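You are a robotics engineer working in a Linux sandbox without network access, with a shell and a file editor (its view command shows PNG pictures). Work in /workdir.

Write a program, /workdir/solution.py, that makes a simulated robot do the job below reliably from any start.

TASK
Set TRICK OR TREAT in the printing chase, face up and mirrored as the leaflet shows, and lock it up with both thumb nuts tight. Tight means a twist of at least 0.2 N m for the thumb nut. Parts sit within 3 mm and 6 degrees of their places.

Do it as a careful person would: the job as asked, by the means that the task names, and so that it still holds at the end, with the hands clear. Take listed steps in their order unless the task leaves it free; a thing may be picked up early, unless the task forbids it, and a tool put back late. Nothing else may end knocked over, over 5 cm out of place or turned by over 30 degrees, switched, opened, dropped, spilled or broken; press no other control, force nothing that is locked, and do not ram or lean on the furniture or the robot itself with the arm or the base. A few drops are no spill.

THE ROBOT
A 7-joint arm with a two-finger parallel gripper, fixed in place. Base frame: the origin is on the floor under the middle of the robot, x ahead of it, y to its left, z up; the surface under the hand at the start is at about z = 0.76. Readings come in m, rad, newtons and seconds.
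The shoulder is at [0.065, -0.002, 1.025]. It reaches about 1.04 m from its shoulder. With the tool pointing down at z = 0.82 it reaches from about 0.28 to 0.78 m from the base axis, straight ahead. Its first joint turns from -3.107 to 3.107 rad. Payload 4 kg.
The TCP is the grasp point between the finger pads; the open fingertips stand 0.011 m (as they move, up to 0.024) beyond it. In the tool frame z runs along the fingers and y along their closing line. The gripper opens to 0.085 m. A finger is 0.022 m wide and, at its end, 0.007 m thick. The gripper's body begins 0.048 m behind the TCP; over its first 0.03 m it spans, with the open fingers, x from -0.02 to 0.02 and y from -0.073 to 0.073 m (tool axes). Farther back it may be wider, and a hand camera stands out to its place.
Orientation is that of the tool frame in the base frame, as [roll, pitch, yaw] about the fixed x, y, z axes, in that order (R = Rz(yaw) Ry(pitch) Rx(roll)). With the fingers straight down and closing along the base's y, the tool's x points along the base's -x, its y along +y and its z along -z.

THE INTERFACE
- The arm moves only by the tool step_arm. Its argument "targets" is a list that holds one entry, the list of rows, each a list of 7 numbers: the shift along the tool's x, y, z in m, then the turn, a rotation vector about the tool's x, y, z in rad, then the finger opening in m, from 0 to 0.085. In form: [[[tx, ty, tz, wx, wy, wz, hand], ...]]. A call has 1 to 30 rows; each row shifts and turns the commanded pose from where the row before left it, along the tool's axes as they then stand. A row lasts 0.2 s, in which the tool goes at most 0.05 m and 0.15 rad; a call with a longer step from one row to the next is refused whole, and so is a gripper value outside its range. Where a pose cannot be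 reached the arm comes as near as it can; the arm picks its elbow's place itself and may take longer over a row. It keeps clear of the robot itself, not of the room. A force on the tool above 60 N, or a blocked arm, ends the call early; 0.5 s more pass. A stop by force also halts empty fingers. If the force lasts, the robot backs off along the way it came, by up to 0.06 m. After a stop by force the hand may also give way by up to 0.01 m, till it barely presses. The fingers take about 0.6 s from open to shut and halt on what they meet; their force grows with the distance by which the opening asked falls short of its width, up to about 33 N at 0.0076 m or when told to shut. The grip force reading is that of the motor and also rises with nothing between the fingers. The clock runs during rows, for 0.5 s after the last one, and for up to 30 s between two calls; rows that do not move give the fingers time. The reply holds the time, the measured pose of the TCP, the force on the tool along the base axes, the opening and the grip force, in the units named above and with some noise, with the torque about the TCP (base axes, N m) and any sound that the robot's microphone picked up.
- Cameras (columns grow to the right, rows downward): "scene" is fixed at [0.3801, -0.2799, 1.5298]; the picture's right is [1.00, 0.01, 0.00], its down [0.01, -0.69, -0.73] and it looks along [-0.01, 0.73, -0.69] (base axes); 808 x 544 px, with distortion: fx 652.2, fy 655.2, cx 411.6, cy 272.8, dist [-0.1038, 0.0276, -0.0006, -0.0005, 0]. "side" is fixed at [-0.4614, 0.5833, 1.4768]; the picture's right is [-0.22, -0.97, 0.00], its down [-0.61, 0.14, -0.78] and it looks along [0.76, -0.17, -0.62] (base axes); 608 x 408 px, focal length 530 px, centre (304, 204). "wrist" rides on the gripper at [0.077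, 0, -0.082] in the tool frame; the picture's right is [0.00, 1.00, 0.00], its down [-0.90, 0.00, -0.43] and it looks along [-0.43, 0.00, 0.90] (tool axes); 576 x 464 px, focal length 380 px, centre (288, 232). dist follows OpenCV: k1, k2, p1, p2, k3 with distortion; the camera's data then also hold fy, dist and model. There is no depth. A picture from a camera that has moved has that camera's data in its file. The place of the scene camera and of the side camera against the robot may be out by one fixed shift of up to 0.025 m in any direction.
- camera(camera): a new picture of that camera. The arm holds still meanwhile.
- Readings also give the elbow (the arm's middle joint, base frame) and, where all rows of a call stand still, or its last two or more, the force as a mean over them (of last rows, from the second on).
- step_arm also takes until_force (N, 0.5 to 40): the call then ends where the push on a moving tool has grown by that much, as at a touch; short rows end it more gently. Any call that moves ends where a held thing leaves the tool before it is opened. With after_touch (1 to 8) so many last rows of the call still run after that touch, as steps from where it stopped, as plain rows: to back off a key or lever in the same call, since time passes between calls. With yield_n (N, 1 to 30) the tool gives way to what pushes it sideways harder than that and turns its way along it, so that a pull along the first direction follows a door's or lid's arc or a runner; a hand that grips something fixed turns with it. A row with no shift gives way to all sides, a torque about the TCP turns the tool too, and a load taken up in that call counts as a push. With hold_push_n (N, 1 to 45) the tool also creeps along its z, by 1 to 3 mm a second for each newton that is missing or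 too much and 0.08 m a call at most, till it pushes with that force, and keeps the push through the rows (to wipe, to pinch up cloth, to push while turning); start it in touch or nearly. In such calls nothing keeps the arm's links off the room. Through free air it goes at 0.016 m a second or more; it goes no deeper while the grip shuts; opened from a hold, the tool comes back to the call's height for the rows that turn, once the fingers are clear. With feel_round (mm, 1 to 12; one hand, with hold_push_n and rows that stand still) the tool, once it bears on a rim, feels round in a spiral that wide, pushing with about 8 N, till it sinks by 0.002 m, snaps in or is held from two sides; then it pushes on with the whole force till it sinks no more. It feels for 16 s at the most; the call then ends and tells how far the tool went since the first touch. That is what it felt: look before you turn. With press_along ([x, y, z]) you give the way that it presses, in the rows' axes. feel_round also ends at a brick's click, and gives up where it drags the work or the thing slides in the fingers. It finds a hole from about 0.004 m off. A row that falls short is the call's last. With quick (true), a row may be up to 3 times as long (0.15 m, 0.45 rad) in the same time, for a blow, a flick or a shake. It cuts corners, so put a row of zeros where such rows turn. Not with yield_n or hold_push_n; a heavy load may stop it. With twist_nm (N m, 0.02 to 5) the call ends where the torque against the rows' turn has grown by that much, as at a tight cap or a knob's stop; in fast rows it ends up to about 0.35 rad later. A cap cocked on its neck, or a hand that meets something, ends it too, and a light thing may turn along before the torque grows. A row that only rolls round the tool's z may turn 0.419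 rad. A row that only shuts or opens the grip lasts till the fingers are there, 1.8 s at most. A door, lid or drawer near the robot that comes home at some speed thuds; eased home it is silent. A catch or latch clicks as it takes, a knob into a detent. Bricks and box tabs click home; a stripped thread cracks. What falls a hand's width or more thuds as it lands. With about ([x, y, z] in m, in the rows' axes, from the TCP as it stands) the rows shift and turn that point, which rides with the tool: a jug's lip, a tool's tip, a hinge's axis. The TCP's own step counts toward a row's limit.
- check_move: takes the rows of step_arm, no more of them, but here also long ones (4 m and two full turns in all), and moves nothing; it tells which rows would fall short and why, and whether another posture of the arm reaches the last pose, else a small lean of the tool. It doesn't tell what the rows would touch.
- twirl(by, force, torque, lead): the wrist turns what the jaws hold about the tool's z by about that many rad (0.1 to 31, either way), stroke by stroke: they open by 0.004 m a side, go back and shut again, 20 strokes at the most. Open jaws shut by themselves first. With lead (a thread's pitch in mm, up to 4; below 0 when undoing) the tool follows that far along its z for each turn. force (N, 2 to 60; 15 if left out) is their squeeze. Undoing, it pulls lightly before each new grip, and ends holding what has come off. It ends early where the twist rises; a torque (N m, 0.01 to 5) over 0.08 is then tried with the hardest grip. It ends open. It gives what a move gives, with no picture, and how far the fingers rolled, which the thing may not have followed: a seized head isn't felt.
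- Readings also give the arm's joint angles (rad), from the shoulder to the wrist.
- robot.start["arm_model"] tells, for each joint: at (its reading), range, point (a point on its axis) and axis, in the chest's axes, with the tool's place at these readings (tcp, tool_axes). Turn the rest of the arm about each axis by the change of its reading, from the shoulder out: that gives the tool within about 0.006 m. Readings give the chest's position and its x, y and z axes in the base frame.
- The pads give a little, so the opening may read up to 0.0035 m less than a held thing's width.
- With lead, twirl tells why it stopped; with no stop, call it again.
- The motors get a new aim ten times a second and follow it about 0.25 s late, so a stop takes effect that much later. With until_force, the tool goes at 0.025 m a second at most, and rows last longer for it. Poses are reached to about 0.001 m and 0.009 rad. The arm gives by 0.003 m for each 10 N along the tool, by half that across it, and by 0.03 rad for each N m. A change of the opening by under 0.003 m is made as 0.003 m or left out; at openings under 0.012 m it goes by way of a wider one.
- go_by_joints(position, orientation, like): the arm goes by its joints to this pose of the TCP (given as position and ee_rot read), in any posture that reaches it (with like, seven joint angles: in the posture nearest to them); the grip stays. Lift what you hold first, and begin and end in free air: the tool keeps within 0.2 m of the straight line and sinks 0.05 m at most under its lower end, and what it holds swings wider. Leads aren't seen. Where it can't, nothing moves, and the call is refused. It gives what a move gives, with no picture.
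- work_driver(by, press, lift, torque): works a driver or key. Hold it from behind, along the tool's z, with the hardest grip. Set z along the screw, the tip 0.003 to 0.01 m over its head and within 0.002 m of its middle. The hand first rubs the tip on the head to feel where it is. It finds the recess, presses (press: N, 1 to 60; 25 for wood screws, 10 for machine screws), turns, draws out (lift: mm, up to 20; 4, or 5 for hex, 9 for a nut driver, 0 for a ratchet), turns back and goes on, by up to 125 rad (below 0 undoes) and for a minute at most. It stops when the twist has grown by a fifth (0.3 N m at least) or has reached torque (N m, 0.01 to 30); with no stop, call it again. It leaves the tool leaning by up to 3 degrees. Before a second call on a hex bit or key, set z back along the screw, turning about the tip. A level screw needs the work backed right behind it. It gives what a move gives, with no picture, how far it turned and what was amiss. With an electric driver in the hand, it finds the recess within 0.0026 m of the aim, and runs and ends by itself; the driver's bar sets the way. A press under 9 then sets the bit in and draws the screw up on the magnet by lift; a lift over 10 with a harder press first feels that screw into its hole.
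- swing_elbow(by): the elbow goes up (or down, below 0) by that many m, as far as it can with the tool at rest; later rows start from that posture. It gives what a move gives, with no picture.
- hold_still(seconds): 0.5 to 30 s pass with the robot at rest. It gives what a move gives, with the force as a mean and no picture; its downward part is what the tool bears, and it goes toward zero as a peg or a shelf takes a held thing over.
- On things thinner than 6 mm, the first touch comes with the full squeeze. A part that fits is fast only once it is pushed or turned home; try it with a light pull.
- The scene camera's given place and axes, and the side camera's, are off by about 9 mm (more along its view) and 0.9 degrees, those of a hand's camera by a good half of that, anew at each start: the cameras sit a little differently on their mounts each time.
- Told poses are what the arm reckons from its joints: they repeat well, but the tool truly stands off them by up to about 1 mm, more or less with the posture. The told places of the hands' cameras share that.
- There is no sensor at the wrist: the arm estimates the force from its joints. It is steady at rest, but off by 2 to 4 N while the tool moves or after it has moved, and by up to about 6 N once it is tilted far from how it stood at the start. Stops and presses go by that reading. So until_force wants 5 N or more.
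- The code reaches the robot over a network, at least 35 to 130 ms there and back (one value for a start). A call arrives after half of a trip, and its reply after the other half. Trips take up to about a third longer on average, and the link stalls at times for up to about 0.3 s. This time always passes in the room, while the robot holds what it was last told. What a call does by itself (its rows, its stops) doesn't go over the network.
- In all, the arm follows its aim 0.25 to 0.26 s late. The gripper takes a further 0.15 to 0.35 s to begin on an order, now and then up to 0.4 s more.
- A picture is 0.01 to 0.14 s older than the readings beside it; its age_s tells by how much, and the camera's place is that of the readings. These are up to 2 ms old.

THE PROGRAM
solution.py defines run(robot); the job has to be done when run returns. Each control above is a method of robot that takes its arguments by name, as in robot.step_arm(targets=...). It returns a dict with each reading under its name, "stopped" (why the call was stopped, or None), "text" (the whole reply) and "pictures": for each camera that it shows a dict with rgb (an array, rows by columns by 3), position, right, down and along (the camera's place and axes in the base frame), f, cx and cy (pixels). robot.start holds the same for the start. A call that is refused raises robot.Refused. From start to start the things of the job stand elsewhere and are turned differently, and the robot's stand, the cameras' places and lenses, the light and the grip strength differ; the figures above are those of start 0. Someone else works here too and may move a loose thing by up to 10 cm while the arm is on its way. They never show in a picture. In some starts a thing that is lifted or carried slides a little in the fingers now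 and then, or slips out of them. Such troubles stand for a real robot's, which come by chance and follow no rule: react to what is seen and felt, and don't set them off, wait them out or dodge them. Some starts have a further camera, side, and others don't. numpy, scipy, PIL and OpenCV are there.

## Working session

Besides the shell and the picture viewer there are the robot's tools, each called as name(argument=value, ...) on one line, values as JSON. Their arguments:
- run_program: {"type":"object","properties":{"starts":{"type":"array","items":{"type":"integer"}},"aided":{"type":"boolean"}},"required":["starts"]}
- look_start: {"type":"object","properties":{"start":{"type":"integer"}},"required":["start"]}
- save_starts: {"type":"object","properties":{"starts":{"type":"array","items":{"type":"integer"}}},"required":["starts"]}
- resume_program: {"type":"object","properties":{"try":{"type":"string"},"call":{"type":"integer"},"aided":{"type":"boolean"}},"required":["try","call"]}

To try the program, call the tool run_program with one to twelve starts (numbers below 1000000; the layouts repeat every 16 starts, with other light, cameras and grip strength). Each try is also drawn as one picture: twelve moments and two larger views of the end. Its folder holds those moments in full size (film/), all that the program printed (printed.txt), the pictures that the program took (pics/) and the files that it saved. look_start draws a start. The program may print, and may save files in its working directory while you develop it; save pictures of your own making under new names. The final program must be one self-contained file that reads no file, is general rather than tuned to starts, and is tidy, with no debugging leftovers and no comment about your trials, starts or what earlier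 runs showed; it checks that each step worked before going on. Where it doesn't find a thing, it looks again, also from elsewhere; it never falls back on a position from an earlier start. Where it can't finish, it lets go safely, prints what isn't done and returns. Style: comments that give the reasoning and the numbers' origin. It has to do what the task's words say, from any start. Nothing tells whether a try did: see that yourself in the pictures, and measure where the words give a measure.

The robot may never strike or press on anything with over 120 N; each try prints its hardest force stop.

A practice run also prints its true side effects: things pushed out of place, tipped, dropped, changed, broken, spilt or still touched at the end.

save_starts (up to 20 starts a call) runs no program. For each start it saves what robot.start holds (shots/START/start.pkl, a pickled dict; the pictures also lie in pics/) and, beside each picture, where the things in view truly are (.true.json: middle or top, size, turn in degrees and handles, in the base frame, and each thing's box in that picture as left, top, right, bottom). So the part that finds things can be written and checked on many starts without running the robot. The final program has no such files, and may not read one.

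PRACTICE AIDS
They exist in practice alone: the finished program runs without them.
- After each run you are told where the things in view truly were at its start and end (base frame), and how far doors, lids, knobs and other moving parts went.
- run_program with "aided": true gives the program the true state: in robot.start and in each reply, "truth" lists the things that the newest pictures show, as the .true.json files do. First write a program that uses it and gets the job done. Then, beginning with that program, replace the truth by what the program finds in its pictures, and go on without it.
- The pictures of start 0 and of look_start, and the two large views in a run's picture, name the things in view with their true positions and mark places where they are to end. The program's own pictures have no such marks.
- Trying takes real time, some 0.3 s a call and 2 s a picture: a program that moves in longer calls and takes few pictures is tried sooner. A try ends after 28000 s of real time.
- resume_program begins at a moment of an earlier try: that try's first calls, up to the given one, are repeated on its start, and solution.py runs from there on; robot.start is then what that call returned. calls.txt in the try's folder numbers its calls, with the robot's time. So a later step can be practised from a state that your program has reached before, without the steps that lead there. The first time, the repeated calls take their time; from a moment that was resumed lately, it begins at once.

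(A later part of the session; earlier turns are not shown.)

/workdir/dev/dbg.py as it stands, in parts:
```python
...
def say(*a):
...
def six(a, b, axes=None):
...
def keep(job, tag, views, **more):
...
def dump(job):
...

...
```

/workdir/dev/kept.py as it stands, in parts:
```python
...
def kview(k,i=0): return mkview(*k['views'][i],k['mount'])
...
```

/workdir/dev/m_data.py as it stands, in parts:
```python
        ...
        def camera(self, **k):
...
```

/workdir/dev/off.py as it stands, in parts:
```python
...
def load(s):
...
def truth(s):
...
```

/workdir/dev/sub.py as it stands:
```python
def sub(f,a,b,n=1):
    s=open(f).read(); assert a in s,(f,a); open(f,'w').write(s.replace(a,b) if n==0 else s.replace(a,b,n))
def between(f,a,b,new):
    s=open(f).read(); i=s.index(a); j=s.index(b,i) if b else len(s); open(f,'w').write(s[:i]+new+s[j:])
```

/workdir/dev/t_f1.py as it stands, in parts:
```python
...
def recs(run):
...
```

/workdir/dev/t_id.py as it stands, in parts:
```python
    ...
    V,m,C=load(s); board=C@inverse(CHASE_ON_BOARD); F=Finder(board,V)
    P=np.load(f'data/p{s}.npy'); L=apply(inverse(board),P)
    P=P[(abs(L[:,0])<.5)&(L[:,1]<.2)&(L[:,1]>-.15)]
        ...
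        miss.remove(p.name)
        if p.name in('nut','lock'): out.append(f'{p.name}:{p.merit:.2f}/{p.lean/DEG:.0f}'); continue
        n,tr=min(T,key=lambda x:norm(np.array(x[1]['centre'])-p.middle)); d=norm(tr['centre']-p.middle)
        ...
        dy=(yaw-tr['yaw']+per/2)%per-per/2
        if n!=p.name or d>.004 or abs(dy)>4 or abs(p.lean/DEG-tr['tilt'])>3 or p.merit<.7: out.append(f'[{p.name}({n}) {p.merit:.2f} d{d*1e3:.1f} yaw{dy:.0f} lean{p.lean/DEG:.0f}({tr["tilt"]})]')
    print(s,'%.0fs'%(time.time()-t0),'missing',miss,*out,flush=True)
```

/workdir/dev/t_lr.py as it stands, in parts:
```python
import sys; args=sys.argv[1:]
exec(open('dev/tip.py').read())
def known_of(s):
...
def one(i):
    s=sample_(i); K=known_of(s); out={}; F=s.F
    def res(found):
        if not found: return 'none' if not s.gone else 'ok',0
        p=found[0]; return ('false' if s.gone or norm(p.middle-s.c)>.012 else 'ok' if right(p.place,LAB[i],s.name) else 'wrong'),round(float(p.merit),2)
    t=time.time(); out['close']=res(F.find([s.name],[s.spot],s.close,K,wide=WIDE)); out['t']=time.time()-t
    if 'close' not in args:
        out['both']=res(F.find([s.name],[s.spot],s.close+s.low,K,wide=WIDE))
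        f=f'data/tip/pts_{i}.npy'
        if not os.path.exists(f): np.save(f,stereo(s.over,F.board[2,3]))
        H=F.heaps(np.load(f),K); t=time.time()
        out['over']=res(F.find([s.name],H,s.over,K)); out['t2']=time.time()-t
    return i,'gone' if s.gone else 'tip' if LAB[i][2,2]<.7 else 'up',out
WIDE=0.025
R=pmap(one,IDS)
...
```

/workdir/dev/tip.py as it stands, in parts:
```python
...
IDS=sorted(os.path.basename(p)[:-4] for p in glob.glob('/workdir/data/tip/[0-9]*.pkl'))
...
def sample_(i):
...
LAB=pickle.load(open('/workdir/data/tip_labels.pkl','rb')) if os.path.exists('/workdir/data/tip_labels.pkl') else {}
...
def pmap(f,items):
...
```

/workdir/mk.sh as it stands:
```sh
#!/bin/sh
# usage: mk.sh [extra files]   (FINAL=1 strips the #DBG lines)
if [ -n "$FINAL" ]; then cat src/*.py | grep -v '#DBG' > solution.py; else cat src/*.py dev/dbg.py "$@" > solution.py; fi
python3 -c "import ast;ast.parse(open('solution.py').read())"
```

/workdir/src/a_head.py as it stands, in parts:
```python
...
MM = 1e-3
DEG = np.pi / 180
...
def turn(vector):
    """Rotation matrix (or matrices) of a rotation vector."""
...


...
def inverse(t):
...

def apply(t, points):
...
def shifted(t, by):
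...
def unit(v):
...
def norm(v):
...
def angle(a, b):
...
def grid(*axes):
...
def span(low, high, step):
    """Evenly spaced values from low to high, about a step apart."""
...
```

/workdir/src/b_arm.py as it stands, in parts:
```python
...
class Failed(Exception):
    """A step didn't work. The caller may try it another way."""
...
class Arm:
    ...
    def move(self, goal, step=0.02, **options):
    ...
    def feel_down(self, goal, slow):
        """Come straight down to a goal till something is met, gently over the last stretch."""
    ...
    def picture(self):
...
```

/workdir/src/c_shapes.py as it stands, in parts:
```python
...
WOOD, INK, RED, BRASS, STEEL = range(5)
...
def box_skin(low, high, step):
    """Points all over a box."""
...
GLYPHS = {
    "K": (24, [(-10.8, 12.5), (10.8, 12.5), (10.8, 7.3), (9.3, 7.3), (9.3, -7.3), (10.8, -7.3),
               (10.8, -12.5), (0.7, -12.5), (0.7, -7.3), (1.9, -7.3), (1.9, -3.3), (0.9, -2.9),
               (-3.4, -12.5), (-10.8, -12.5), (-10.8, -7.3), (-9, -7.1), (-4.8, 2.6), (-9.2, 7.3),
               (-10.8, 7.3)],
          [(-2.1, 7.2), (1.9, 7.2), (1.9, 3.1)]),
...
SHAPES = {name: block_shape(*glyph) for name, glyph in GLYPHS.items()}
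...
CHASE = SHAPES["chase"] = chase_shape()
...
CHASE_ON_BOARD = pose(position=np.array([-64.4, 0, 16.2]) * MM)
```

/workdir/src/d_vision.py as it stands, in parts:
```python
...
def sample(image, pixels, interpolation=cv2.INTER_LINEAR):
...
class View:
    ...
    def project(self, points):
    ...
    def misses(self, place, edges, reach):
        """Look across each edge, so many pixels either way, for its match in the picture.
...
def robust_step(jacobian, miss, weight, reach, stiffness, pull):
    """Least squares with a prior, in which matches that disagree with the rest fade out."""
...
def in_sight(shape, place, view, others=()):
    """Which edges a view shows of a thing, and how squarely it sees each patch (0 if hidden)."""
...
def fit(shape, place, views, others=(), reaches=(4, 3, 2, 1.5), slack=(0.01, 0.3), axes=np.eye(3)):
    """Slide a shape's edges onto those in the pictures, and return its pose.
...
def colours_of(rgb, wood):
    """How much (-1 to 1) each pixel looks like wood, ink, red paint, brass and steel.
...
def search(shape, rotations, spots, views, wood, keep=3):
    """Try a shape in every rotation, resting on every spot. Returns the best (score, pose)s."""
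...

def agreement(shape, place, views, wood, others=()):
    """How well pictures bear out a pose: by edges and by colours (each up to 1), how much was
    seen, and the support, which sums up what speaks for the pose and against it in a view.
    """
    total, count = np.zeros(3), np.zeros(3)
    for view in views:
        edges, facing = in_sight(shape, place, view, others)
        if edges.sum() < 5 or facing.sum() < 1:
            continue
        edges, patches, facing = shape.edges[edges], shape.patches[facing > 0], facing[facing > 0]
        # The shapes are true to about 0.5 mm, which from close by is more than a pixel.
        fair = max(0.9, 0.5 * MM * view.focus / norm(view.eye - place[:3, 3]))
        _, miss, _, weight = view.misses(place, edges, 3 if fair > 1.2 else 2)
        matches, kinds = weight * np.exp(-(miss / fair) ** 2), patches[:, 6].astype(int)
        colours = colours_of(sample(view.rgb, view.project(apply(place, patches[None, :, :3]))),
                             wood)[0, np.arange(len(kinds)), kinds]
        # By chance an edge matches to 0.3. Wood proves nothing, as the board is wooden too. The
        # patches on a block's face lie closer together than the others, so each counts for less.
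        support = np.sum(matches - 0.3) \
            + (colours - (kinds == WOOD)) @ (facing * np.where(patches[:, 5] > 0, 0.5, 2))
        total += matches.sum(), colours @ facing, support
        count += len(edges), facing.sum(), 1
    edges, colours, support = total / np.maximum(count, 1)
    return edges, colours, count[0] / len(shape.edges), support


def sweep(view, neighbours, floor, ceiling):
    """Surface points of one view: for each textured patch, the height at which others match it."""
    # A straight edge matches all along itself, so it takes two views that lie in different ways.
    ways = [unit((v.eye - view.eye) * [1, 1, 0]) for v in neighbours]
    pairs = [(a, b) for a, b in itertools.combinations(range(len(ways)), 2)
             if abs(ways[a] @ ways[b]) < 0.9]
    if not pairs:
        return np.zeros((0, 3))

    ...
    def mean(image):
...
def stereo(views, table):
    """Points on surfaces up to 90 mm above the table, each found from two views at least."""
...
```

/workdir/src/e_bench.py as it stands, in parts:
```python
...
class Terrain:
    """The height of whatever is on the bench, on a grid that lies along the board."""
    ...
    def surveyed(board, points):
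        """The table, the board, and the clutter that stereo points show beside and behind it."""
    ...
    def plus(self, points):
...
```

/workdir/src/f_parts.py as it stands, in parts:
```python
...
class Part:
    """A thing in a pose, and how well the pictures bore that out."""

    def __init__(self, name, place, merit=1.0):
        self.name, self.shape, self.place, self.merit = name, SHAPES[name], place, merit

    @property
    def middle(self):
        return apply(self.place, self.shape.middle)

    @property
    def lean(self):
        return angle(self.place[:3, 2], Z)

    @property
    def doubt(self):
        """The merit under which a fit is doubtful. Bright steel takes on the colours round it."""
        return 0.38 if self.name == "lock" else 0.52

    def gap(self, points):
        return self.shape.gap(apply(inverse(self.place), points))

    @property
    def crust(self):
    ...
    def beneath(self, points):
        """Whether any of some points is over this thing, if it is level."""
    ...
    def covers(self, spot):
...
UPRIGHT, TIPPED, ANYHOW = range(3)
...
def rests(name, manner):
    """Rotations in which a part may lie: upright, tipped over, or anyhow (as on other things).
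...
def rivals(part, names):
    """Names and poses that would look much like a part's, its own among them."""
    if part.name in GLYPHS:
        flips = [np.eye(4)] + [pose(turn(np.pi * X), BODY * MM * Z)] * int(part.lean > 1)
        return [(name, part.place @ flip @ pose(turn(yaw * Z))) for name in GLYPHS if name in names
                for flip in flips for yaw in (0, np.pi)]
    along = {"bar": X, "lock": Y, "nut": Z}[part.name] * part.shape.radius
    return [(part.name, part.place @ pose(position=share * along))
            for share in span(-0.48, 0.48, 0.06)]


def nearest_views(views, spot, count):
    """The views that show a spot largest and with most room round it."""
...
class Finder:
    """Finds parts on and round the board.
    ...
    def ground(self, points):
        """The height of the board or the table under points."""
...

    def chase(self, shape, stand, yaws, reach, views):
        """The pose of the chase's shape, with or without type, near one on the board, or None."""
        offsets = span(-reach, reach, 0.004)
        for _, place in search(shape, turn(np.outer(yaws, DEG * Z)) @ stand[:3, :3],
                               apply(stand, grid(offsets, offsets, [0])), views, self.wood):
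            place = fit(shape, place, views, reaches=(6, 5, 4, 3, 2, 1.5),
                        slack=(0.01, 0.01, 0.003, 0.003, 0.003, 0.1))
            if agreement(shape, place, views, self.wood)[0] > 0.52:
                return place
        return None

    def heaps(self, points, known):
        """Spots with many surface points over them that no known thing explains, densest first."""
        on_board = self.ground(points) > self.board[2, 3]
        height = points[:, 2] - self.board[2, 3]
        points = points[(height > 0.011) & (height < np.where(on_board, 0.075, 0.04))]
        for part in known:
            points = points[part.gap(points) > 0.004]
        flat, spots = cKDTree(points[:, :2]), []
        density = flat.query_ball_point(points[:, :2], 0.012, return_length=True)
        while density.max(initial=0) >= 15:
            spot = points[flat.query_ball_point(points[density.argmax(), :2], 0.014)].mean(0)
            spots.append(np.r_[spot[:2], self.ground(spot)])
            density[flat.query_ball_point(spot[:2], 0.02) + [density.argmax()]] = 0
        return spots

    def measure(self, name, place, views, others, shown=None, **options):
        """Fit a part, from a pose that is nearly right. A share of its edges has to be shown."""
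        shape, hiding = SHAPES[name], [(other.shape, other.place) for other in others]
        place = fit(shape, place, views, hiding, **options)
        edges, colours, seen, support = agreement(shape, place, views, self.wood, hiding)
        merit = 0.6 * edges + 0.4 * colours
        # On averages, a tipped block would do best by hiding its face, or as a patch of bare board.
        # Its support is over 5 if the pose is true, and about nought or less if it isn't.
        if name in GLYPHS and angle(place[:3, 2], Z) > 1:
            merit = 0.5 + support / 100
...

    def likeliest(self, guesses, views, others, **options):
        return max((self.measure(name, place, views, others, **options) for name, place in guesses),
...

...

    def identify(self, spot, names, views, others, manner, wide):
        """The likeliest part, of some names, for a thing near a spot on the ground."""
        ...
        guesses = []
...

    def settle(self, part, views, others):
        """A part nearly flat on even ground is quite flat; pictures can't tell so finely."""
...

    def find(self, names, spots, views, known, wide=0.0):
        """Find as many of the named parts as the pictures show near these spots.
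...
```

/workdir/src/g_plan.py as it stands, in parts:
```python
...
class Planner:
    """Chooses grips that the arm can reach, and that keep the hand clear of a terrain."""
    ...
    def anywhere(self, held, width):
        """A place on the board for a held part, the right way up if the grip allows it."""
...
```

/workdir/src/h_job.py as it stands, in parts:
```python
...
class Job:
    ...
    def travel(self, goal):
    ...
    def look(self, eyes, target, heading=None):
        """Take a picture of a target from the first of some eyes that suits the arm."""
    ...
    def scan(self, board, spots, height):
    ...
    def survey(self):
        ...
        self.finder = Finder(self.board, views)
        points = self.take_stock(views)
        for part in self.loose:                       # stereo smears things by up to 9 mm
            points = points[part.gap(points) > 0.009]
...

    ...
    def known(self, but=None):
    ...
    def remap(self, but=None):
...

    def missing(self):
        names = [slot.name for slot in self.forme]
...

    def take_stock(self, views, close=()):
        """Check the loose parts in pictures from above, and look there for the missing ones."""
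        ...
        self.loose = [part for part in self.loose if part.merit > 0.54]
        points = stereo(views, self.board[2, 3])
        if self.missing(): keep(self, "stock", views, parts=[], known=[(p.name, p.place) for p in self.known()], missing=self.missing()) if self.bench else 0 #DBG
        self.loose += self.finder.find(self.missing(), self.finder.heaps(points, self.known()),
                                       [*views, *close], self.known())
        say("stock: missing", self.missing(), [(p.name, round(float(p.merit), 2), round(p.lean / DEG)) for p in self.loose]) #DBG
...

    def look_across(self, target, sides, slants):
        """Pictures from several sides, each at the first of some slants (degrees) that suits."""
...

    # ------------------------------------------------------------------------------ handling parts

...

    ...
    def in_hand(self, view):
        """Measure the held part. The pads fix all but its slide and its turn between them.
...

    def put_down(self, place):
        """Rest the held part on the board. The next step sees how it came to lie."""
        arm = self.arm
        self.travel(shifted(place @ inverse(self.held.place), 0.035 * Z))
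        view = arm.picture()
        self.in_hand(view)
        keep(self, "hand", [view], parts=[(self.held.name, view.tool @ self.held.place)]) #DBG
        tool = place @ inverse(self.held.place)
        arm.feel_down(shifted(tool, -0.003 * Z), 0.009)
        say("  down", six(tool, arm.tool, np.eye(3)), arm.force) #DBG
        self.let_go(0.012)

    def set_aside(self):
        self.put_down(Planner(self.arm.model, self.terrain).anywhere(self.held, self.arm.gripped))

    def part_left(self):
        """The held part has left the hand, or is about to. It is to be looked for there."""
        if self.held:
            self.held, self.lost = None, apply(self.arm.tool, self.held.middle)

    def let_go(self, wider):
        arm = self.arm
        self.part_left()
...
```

```bash
cd /workdir && export OMP_NUM_THREADS=1 OPENCV_FOR_THREADS_NUM=1; cat > dev/t_cand2.py <<'E'
exec(open('dev/t_lr.py').read().split("def one")[0])
C=pickle.load(open('data/tip_cand.pkl','rb')); N=pickle.load(open('data/tip_neg.pkl','rb'))
def loose(shape,place,V,wood,hid,sl):
    out=[]
    for v in V:
        q=fit(shape,place,[v],hid,reaches=(3,2),slack=(sl,sl,1e-5,1e-4,1e-4,1e-4),axes=v.camera[:3,:3]) if sl else place
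        a=agreement(shape,q,[v],wood,hid)
        if a[2]>0: out.append((*a,norm((q-place)[:3,3])/MM))
    return np.array(out) if out else np.zeros((1,5))
def job(i):
    s=sample_(i); hid=[(o.shape,o.place) for o in s.known]; out={}
    for w,V in(('close',s.close),('low',s.low)):
        for tag,D in(('pos',C),('neg',N)):
            r=D.get((i,w))
            if not r or tag=='pos' and LAB[i][2,2]>.7 and not i.startswith('62'): continue
            c=np.mean([apply(c['place'],SHAPES[s.name].middle) for c in r[1]],0); W=nearest_views(V,c,4)
            out[i,w,tag]=[dict(ok=c['ok'],lean=c['lean'],r={sl:loose(SHAPES[s.name],c['place'],W,s.F.wood,hid,sl) for sl in(0,.0003,.001)}) for c in r[1][:8]]
    return out
R={}
for r in pmap(job,IDS): R.update(r)
pickle.dump(R,open('data/tip_c2.pkl','wb'))
E
time python3 dev/t_cand2.py; cat > dev/t_sc3.py <<'E'
import pickle,numpy as np
R=pickle.load(open('data/tip_c2.pkl','rb'))
for sl in(0,.0003,.001):
  for pen in (0,3,6):
    if sl==0 and pen: continue
    f=lambda c:(c['r'][sl][:,3]-pen*c['r'][sl][:,4]**2/2).mean()
    for w in('close','low'):
        P={k[0]:v for k,v in R.items() if k[1]==w and k[2]=='pos' and any(c['ok'] and c['lean']>1 for c in v)}
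        N={k[0]:v for k,v in R.items() if k[1]==w and k[2]=='neg' and k[0]!='31_5'}
        true=sorted(round(max(f(c) for c in v if c['ok'])) for v in P.values())
        marg=sorted(round(max(f(c) for c in v if c['ok'])-max([f(c) for c in v if not c['ok']]+[-99])) for v in P.values())
        neg=sorted(round(max([f(c) for c in v if c['lean']>1]+[-99])) for v in N.values())[::-1]
        print(sl,pen,w,'true',true[:7],true[len(true)//2],'margin',marg[:8],marg[len(marg)//2],'false',neg[:7])
E
python3 dev/t_sc3.py
```

```text
0 0 close true [-2, 4, 6, 7, 7, 8, 8] 17 margin [-1, 0, 2, 3, 3, 3, 3, 3] 9 false [5, 0, -2, -2, -2, -3, -3]
0 0 low true [1, 1, 5, 13, 15, 15, 16] 22 margin [-3, 3, 5, 6, 7, 7, 9, 10] 13 false [4, 3, 0, -4, -5, -5, -6]
0.0003 0 close true [-1, 7, 8, 8, 9, 10, 14] 20 margin [0, 0, 2, 3, 3, 4, 4, 4] 9 false [6, 0, -1, -1, -2, -3, -3]
0.0003 0 low true [3, 7, 9, 15, 16, 17, 18] 24 margin [3, 4, 5, 6, 7, 7, 9, 9] 14 false [4, 3, 0, -4, -4, -5, -6]
0.0003 3 close true [-1, 7, 8, 8, 9, 10, 14] 20 margin [0, 0, 2, 3, 3, 4, 4, 4] 9 false [6, 0, -1, -1, -2, -3, -3]
0.0003 3 low true [3, 7, 8, 14, 16, 16, 18] 24 margin [3, 4, 5, 6, 7, 7, 9, 9] 14 false [4, 3, 0, -4, -4, -5, -6]
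0.0003 6 close true [-1, 7, 7, 8, 9, 10, 14] 20 margin [0, 0, 2, 3, 3, 4, 4, 4] 9 false [6, 0, -1, -1, -2, -3, -3]
0.0003 6 low true [3, 7, 8, 14, 16, 16, 18] 24 margin [3, 4, 5, 6, 7, 7, 9, 9] 14 false [4, 3, 0, -4, -4, -5, -6]
0.001 0 close true [0, 8, 10, 12, 12, 12, 14] 20 margin [0, 1, 1, 4, 4, 4, 4, 4] 9 false [6, 0, 0, 0, -2, -3, -3]
0.001 0 low true [2, 7, 12, 15, 17, 19, 19] 24 margin [4, 5, 6, 6, 7, 7, 8, 9] 13 false [4, 3, 0, -3, -4, -5, -6]
0.001 3 close true [0, 8, 9, 11, 11, 12, 14] 20 margin [0, 1, 1, 4, 4, 4, 4, 4] 9 false [6, 0, 0, 0, -2, -3, -3]
0.001 3 low true [2, 7, 10, 15, 17, 18, 19] 24 margin [4, 5, 5, 6, 7, 8, 8, 9] 13 false [4, 3, 0, -4, -4, -5, -6]
0.001 6 close true [0, 8, 8, 10, 10, 11, 14] 20 margin [0, 0, 1, 3, 4, 4, 4, 4] 9 false [6, 0, 0, -1, -2, -3, -3]
0.001 6 low true [2, 7, 9, 15, 17, 18, 18] 24 margin [4, 4, 6, 6, 7, 8, 9, 9] 13 false [4, 3, 0, -4, -4, -6, -6]
real	0m40.663s
user	1m18.256s
sys	0m0.699s
```

```bash
cd /workdir && export OMP_NUM_THREADS=1 OPENCV_FOR_THREADS_NUM=1; python3 - <<'E'
exec(open('dev/sub.py').read())
between('src/d_vision.py','def agreement(','def sweep(','''def agreement(shape, place, views, wood, others=(), play=0.0):
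    """How well pictures bear out a pose, if each may shift it by some play (m) of its own.

    Returns how well edges and colours agree (up to 1), how much was seen, and the support: the sum
    of what speaks for the pose in a view, less what speaks against it.
    """
    total, count = np.zeros(3), np.zeros(3)
    for view in views:
        edges, facing = in_sight(shape, place, view, others)
        if edges.sum() < 5 or facing.sum() < 1:
            continue
        edges, patches, facing = shape.edges[edges], shape.patches[facing > 0], facing[facing > 0]
        there = place
        for reach in (3, 2) if play else ():
            _, miss, gain, weight = view.misses(there, edges, reach)
            there = shifted(there, robust_step(gain, miss, weight, reach, np.eye(3) / play ** 2,
                                               (place - there)[:3, 3]))
        # The shapes are true to about 0.5 mm, which from close by is more than a pixel.
        fair = max(0.9, 0.5 * MM * view.focus / norm(view.eye - place[:3, 3]))
        _, miss, _, weight = view.misses(there, edges, 3 if fair > 1.2 else 2)
        matches, kinds = weight * np.exp(-(miss / fair) ** 2), patches[:, 6].astype(int)
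        colours = colours_of(sample(view.rgb, view.project(apply(there, patches[None, :, :3]))),
                             wood)[0, np.arange(len(kinds)), kinds]
        # By chance an edge matches to 0.3. Wood proves nothing, as the board is wooden too. The
        # patches on a block's face lie closer together than the others, so each counts for less.
        support = np.sum(matches - 0.3) \\
            + (colours - (kinds == WOOD)) @ (facing * np.where(patches[:, 5] > 0, 0.5, 2))
        total += matches.sum(), colours @ facing, support
        count += len(edges), facing.sum(), 1
    edges, colours, support = total / np.maximum(count, 1)
    return edges, colours, count[0] / len(shape.edges), support


''')
f='src/f_parts.py'
sub(f,"        edges, colours, seen, support = agreement(shape, place, views, self.wood, hiding)\n",
"""        # The arm stands up to 1 mm off its told pose, and differently so for each view.
        edges, colours, seen, support = agreement(shape, place, views, self.wood, hiding,
                                                  play=0.5 * MM * (len(views) > 1))
""")
between(f,'    def identify(','    def settle(','''    def identify(self, spot, names, views, others, manner, wide=0.0):
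        """The likeliest part, of some names, for a thing near a spot on the ground."""
        # A tipped block shows its face to only a few of the views.
        near = nearest_views(views, spot + 0.015 * Z, 8 if manner == TIPPED else 4)
        floors = [other.place[2, 3] - spot[2] for other in others
                  if other.shape is CHASE and other.beneath(spot)]
        levels = self.levels(spot, others) if manner == ANYHOW else floors or [0]
        guesses = []
        for name in sorted(set(names)) if near and len(levels) else ():
            shape = SHAPES[name]
            reach = (1.0 if name == "bar" else 0.7) * shape.radius + wide
            offsets = span(-reach, reach, 0.07 * shape.radius)
            spots = spot + grid(offsets, offsets, levels)
            # A tipped bar looks like an upright one, and a nut is always tried every way up.
            for kind in {UPRIGHT, manner} - ({TIPPED} if name in ("nut", "bar") else set()):
                rotations = rests(name, kind)
                for batch in np.array_split(rotations, 1 + len(rotations) // 1000):
                    guesses += [(score, name, place) for score, place in search(
                        shape, batch, spots, *((near, self.wood, 6) if kind == TIPPED
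                                               else (near[:3], self.wood, 3)))]
        guesses.sort(key=lambda guess: -guess[0])
        part = self.likeliest([guess[1:] for guess in guesses[:6 + 6 * (manner != UPRIGHT)]],
                              near, others, reaches=(6, 4, 3, 2, 1.5))
        if part and part.merit > 0.45:
            part = self.settle(self.likeliest(rivals(part, names), near, others), near, others)
        # The search is coarse far from its middle, so it is done again about what it found there.
        if part and wide and norm((part.middle - spot)[:2]) > 0.015:
            again = self.identify(self.under(part.middle), names, views, others, manner)
            return max(filter(None, (part, again)), key=lambda part: part.merit)
        return part

''')
sub(f,'''    def chase(self, shape''','''    def under(self, point):
        return np.r_[point[:2], self.ground(point)]

    def chase(self, shape''')
sub(f,"spots.append(np.r_[spot[:2], self.ground(spot)])","spots.append(self.under(spot))")
sub('dev/t_lr.py',"    if 'close' not in args:\n        out['both']=res(F.find([s.name],[s.spot],s.close+s.low,K,wide=WIDE))\n","    if 'both' in args: out['both']=res(F.find([s.name],[s.spot],s.close+s.low,K,wide=WIDE))\n    if 'over' in args:\n")
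sub('dev/t_lr.py',"WIDE=0.025","WIDE=0.03")
E
time python3 dev/t_lr.py both
```

```text
close up 65 [('62_6', 'none', 0)] lowest ok [0.54, 0.63, 0.66, 0.71]
close tip 44 [('23_4', 'none', 0), ('23_7', 'none', 0), ('31_7', 'none', 0), ('31_9', 'wrong', 0.55), ('62_0', 'wrong', 0.61), ('62_1', 'wrong', 0.64), ('62_2', 'wrong', 0.54)] lowest ok [0.58, 0.6, 0.65, 0.65]
close gone 14 [] lowest ok [0, 0, 0, 0]
both up 65 [] lowest ok [0.67, 0.67, 0.68, 0.7]
both tip 44 [('17_0', 'none', 0), ('23_4', 'none', 0), ('23_7', 'none', 0), ('31_7', 'none', 0), ('46_6', 'none', 0)] lowest ok [0.58, 0.6, 0.64, 0.64]
both gone 14 [] lowest ok [0, 0, 0, 0]
time 2.4446623344731524 26.60418152809143 0
real	5m33.635s
user	10m29.484s
sys	0m26.845s
```

```bash
cd /workdir && export OMP_NUM_THREADS=1 OPENCV_FOR_THREADS_NUM=1; python3 - <<'E'
exec(open('dev/sub.py').read())
f='src/f_parts.py'
between(f,'''    @property
    def doubt(''','    def gap(','''    @property
    def tipped(self):
        return self.name in GLYPHS and self.lean > 1

    @property
    def doubt(self):
        """The merit under which a fit is doubtful. Bright steel takes on the colours round it."""
        return 0.38 if self.name == "lock" else 0.47 if self.tipped else 0.52

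''')
between(f,'        merit = 0.6 * edges','    def likeliest','''        part = Part(name, place)
        # By its averages, a tipped block would do best to hide its face, or to be bare board.
        # Its support is mostly 10 to 30 if the pose is true, and under 5 if no block is there.
        merit = 0.5 + support / 100 if part.tipped else 0.6 * edges + 0.4 * colours
        corners = apply(place, shape.corners)
        sunk = max([(self.ground(corners) - corners[:, 2]).max()]
                   + [-other.gap(corners).min() for other in others])
        part.merit = merit * min(1, seen / (shown or min(0.25, 0.1 * len(views)))) \\
            - np.clip(50 * (sunk - 0.0045), 0, 0.5)
        return part

''')
sub(f,"* int(part.lean > 1)","* part.tipped")
sub(f,"return self.name in GLYPHS and self.lean > 1","return self.name in GLYPHS and bool(self.lean > 1)")
f='src/h_job.py'
sub(f,'''        points = self.take_stock(views)
        for part in self.loose: ''','''        points = stereo(views, self.board[2, 3])
        self.bench = Terrain.surveyed(self.board, points)
        self.gather(self.finder.heaps(points, self.known()), views)
        for part in self.loose: ''')
between(f,'    def take_stock(','    # ------------------------------------------------------------------------------ handling','''    def look_across(self, target, turns, slants):
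        """Pictures from sides so many degrees round, each at the first slant that suits the arm."""
        eye = apply(self.arm.tool, self.arm.mount[:3, 3])
        sides = turn(np.outer(turns, DEG * Z)) @ unit((eye - target) * [1, 1, 0])
        views = [self.look([target + 0.2 * (np.sin(slant) * side + np.cos(slant) * Z)
                            for slant in np.multiply(slants, DEG)], target) for side in sides]
        return [view for view in views if view]

    def gather(self, spots, views, wide=0.0):
        """Take up the missing parts that pictures show near some spots.

        From above, a tipped block's sides look alike, and like some of the clutter. So it only
        counts once it has been seen from low down too. If it isn't there, the search goes on.
        """
        for _ in range(3):
            found = self.finder.find(self.missing(), spots, views, self.known(), wide)
            say("found:", [(p.name, round(float(p.merit), 2), round(p.lean / DEG)) for p in found], "at", len(spots), "spots", f"#{self.arm.calls} t={self.arm.reply['time']:.0f}") #DBG
            self.loose += found
            self.remap()
            tipped = [part for part in found if part.tipped]
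            self.loose = [part for part in self.loose if part not in tipped]
            for part in tipped:
                low = self.look_across(part.middle, (45, 135, 225, 315), (50, 42, 35, 25))
                keep(self, "face", low + nearest_views(views, part.middle, 8), parts=[(part.name, part.place)], known=[(p.name, p.place) for p in self.known()], missing=self.missing()) #DBG
                before = len(self.loose) #DBG
                self.loose += self.finder.find(self.missing(), [self.finder.under(part.middle)],
                                               views + low, self.known())
                say("face:", part.name, len(low), [(p.name, round(float(p.merit), 2), round(p.lean / DEG), round(angle(p.place[:3, 2], part.place[:3, 2]) / DEG)) for p in self.loose[before:]], f"#{self.arm.calls}") #DBG
            spots = [spot for spot in spots if not any(part.covers(spot) for part in found)]
            if wide or not tipped or not self.missing():
                break
        self.remap()

    def take_stock(self, views):
        """Check the loose parts in pictures from above, and look there for the missing ones."""
        if not views:
            raise Failed("the camera couldn't be brought over the bench")
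        for k, part in enumerate(self.loose):
            near = nearest_views(views, part.middle, 4)
            if len(near) > 2:
                seen = self.finder.measure(part.name, part.place, near, self.known(part))
                self.loose[k] = self.finder.settle(seen, near, self.known(part))
        say("stock: dropped", [(p.name, round(float(p.merit), 2)) for p in self.loose if p.merit <= 0.54]) #DBG
        self.loose = [part for part in self.loose if part.merit > 0.54]
        if self.missing(): keep(self, "stock", views, parts=[], known=[(p.name, p.place) for p in self.known()], missing=self.missing()) #DBG
        self.gather(self.finder.heaps(stereo(views, self.board[2, 3]), self.known()), views)
        say("stock: missing", self.missing()) #DBG

    def look_round(self, spot):
        """Find a part again: first closely from all sides of a spot, then up to 15 cm from it."""
        spot = self.finder.under(spot)
        self.terrain = self.terrain.plus(
            spot + box_skin((-0.04, -0.04, 0), (0.04, 0.04, 0.04), 0.005))
        # Slanting by 35 degrees, views show a thing's sides too.
        views = [self.arm.picture(),
                 *self.look_across(spot + 0.015 * Z, (100, 180, 260), (35, 25, 12, 0))]
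        keep(self, "close", views, parts=[], spot=spot, known=[(p.name, p.place) for p in self.known()], missing=self.missing()) #DBG
        self.gather([spot], views, wide=0.03)         # what falls mostly rolls less than 45 mm
        if self.missing():
            x, y = apply(inverse(self.board), spot)[:2]
            offsets = zip(span(-0.12, 0.12, 0.04), itertools.cycle((-0.06, 0.06, 0)))
            self.take_stock(self.scan(self.board, [(x + dx, np.clip(y, -0.04, 0.05) + dy)
                                                   for dx, dy in offsets], 0.26))

''')
E
cat > dev/t_pk.py <<'E'
exec(open('dev/t_f1.py').read().split("run=args")[0])
for run in ('031_start62','031_start23','031_start8','031_start17'):
    st=pickle.load(open(sorted(glob.glob(f'runs/{run}/state*.pkl'))[0],'rb')); F=Finder.__new__(Finder); F.board,F.wood=st['board'],st['wood']
    L=open(f'runs/{run}/log.txt').read().split('\n'); ix=[i for i,l in enumerate(L) if l.startswith('pick ')]
    out=[]
    for k,i in zip((k for k in recs(run) if k['tag']=='pick'),ix):
        p=Part(*k['parts'][0])
        if not p.tipped: continue
        v=kview(k); m=F.measure(p.name,p.place,[v],[],reaches=(2,),slack=np.array([2,2,.3,4,4,50])*MM).merit
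        m2=F.measure(p.name,shifted(p.place,v.camera[:3,0]*[1,1,0]*.035),[v],[],reaches=(8,5,3,2),slack=np.array([2,2,.3,4,4,50])*MM).merit
        nx=next(l for l in L[i+1:] if 'FAILED' in l or 'width' in l)
        out.append(f"{p.name}{round(p.lean/DEG)} {m:.2f}/{m2:.2f} {'OK' if 'width' in nx else 'rej' if 'lying' in nx else 'BAD'}")
    print(run,' | '.join(out))
E
python3 dev/t_pk.py
```

```text
031_start62 K106 0.43/0.23 rej | C164 0.45/-0.18 rej | C90 0.68/0.08 rej | C90 0.57/0.07 rej | C164 0.42/0.22 BAD | C174 0.52/0.34 BAD | C104 0.55/0.34 BAD | C90 0.94/0.06 OK | I98 0.55/0.50 BAD | A74 0.62/-0.03 rej | A163 0.73/0.23 OK | R153 0.34/0.40 rej | pumpkin90 1.04/0.15 OK | pumpkin162 0.51/0.42 BAD | O90 1.08/-0.06 OK | A90 0.18/-0.08 rej | A180 0.71/0.36 OK | A90 0.68/0.37 OK | A102 0.16/-0.04 rej | A90 0.53/-0.06 rej | A90 0.58/-0.08 rej | A93 0.50/0.33 BAD | A90 1.01/-0.04 BAD | A90 1.00/-0.04 BAD | A180 0.70/0.36 OK | A90 1.05/0.00 OK | A165 0.17/-0.12 rej | A175 0.26/-0.14 rej | R166 0.53/-0.28 BAD
031_start23 C90 0.87/0.10 OK | C90 0.87/0.18 OK | I180 0.69/0.41 OK | I90 0.79/0.27 OK | pumpkin90 0.68/0.40 OK | pumpkin85 0.54/0.30 BAD | pumpkin90 0.35/-0.00 rej | pumpkin90 0.75/0.12 OK | R90 0.67/0.37 OK | R90 1.12/-0.02 OK | O90 1.17/0.00 OK | bat90 0.97/0.19 OK | A90 0.85/0.12 OK | A90 0.76/0.14 rej | A75 0.37/0.34 rej | A90 0.64/0.35 OK | E97 0.51/0.11 BAD | E90 0.73/0.22 rej | E90 0.74/0.20 rej | E94 0.53/0.22 BAD | E90 0.73/0.22 rej | E90 0.68/0.22 rej | E180 0.22/0.38 rej | E103 0.53/0.31 BAD | E90 0.68/0.22 rej | E90 0.67/0.21 rej
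031_start8 O90 0.58/0.21 OK | O180 0.71/0.35 OK | O90 0.69/0.35 OK | O90 0.73/0.21 OK | R90 0.71/0.36 OK | T90 1.06/0.11 OK
031_start17 pumpkin90 1.05/0.06 OK | O90 1.18/0.05 OK | E90 0.88/0.11 OK | R90 1.08/-0.01 OK
```

```bash
cd /workdir && export OMP_NUM_THREADS=1 OPENCV_FOR_THREADS_NUM=1; python3 - <<'E'
exec(open('dev/sub.py').read())
f='src/f_parts.py'
sub(f,'return 0.38 if self.name == "lock" else 0.47 if self.tipped else 0.52','return 0.38 if self.name == "lock" else 0.52')
f='src/h_job.py'
sub(f,'''        spot = self.finder.under(spot)
        self.terrain = self.terrain.plus(
            spot + box_skin((-0.04, -0.04, 0), (0.04, 0.04, 0.04), 0.005))
''','''        spot = self.finder.under(spot)
        self.fence(spot)
''')
sub(f,'''    def missing(self):''','''    def fence(self, spot):
        """Till the next map, keep the hand away from a spot at which something unknown lies."""
        self.terrain = self.terrain.plus(
            spot + box_skin((-0.04, -0.04, 0), (0.04, 0.04, 0.04), 0.005))

    def missing(self):''')
sub(f,'''        if self.missing():
            x, y = apply(inverse(self.board), spot)[:2]''','''        if self.missing() or self.misses:             # a neighbour may have been moved too
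            x, y = apply(inverse(self.board), spot)[:2]''')
between(f,'    def put_down(','    def part_left(','''    def put_down(self, place):
        """Rest the held part on the board. The next step sees how it came to lie."""
        arm = self.arm
        self.travel(shifted(place @ inverse(self.held.place), 0.035 * Z))
        view = arm.picture()
        self.in_hand(view)
        keep(self, "hand", [view], parts=[(self.held.name, view.tool @ self.held.place)]) #DBG
        tool = place @ inverse(self.held.place)
        arm.feel_down(shifted(tool, -0.003 * Z), 0.009)
        say("  down", six(tool, arm.tool, np.eye(3)), arm.force) #DBG
        if (arm.tool - tool)[2, 3] > 0.01 and not self.misses:
            self.misses = 1                           # something has been put there since
            self.fence(self.finder.under(apply(place, self.held.shape.middle)))
            arm.move(shifted(arm.target, 0.04 * Z))
            self.set_aside()
        else:
            self.let_go(0.012)

    def set_aside(self):
        self.put_down(Planner(self.arm.model, self.terrain).anywhere(self.held, self.arm.gripped))

''')
sub(f,'''            low = self.look_across''','''            low = self.look_across''')
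E
cat > dev/t_id2.py <<'E'
exec(open('dev/tip.py').read())
ALL=ORDER+['lock','nut','nut']
def one(s):
    V,m,C=load(s); board=C@inverse(CHASE_ON_BOARD); F=Finder(board,V)
    P=np.load(f'data/p{s}.npy') if os.path.exists(f'data/p{s}.npy') else stereo(V,board[2,3])
    T=truth(s); t0=time.time()
    parts=F.find(ALL,F.heaps(P,[Part('chase',C)]),V,[Part('chase',C)]); t0=time.time()-t0
    miss=list(ALL); out=[]
    for p in parts:
        miss.remove(p.name)
        if p.name in('nut','lock'): out.append(f'{p.name}:{p.merit:.2f}/{p.lean/DEG:.0f}'); continue
        n,tr=min(T,key=lambda x:norm(np.array(x[1]['centre'])-p.middle)); d=norm(tr['centre']-p.middle)
        yaw=Rotation.from_matrix(p.place[:3,:3]).as_euler('xyz',True)[2]; per=180 if n in('I','O','bar') else 360
        dy=(yaw-tr['yaw']+per/2)%per-per/2
        if n!=p.name or d>.004 or abs(dy)>4 or abs(p.lean/DEG-tr['tilt'])>3 or p.merit<.7: out.append(f'[{p.name}({n}) {p.merit:.2f} d{d*1e3:.1f} yaw{dy:.0f} lean{p.lean/DEG:.0f}({tr["tilt"]})]')
    return ' '.join([str(s),'%.0fs'%t0,'missing',str(miss),*out])
print('\n'.join(pmap(one,NEW+[0,2,6,9,10,12,13,14,15])))
E
time python3 dev/t_id2.py
```

```text
multiprocessing.pool.RemoteTraceback: 
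"""
Traceback (most recent call last):
  File "/workdir/dev/t_id2.py", line 4, in one
    V,m,C=load(s); board=C@inverse(CHASE_ON_BOARD); F=Finder(board,V)
          ~~~~^^^
  File "<string>", line 6, in load
ValueError: not enough values to unpack (expected 4, got 2)
"""

The above exception was the direct cause of the following exception:

Traceback (most recent call last):
  File "/workdir/dev/t_id2.py", line 17, in <module>
    print('\n'.join(pmap(one,NEW+[0,2,6,9,10,12,13,14,15])))
                    ~~~~^^^^^^^^^^^^^^^^^^^^^^^^^^^^^^^^^^
  File "<string>", line 18, in pmap
ValueError: not enough values to unpack (expected 4, got 2)

real	9m14.291s
user	16m23.652s
sys	0m19.623s
```

```bash
cd /workdir && export OMP_NUM_THREADS=1 OPENCV_FOR_THREADS_NUM=1; sed -i 's/NEW+\[0,2,6,9,10,12,13,14,15\]/NEW/' dev/t_id2.py; (python3 dev/t_id2.py > /tmp/id2.txt 2>&1 &); rm -f runs/031_*/kept.pkl runs/032_*/kept.pkl; rm -rf runs/031_*/pics runs/032_*/pics runs/02[0-6]*/pics; cp -r src bak/src_033; ./mk.sh dev/m_tip.py
```

```text
(no output)
```

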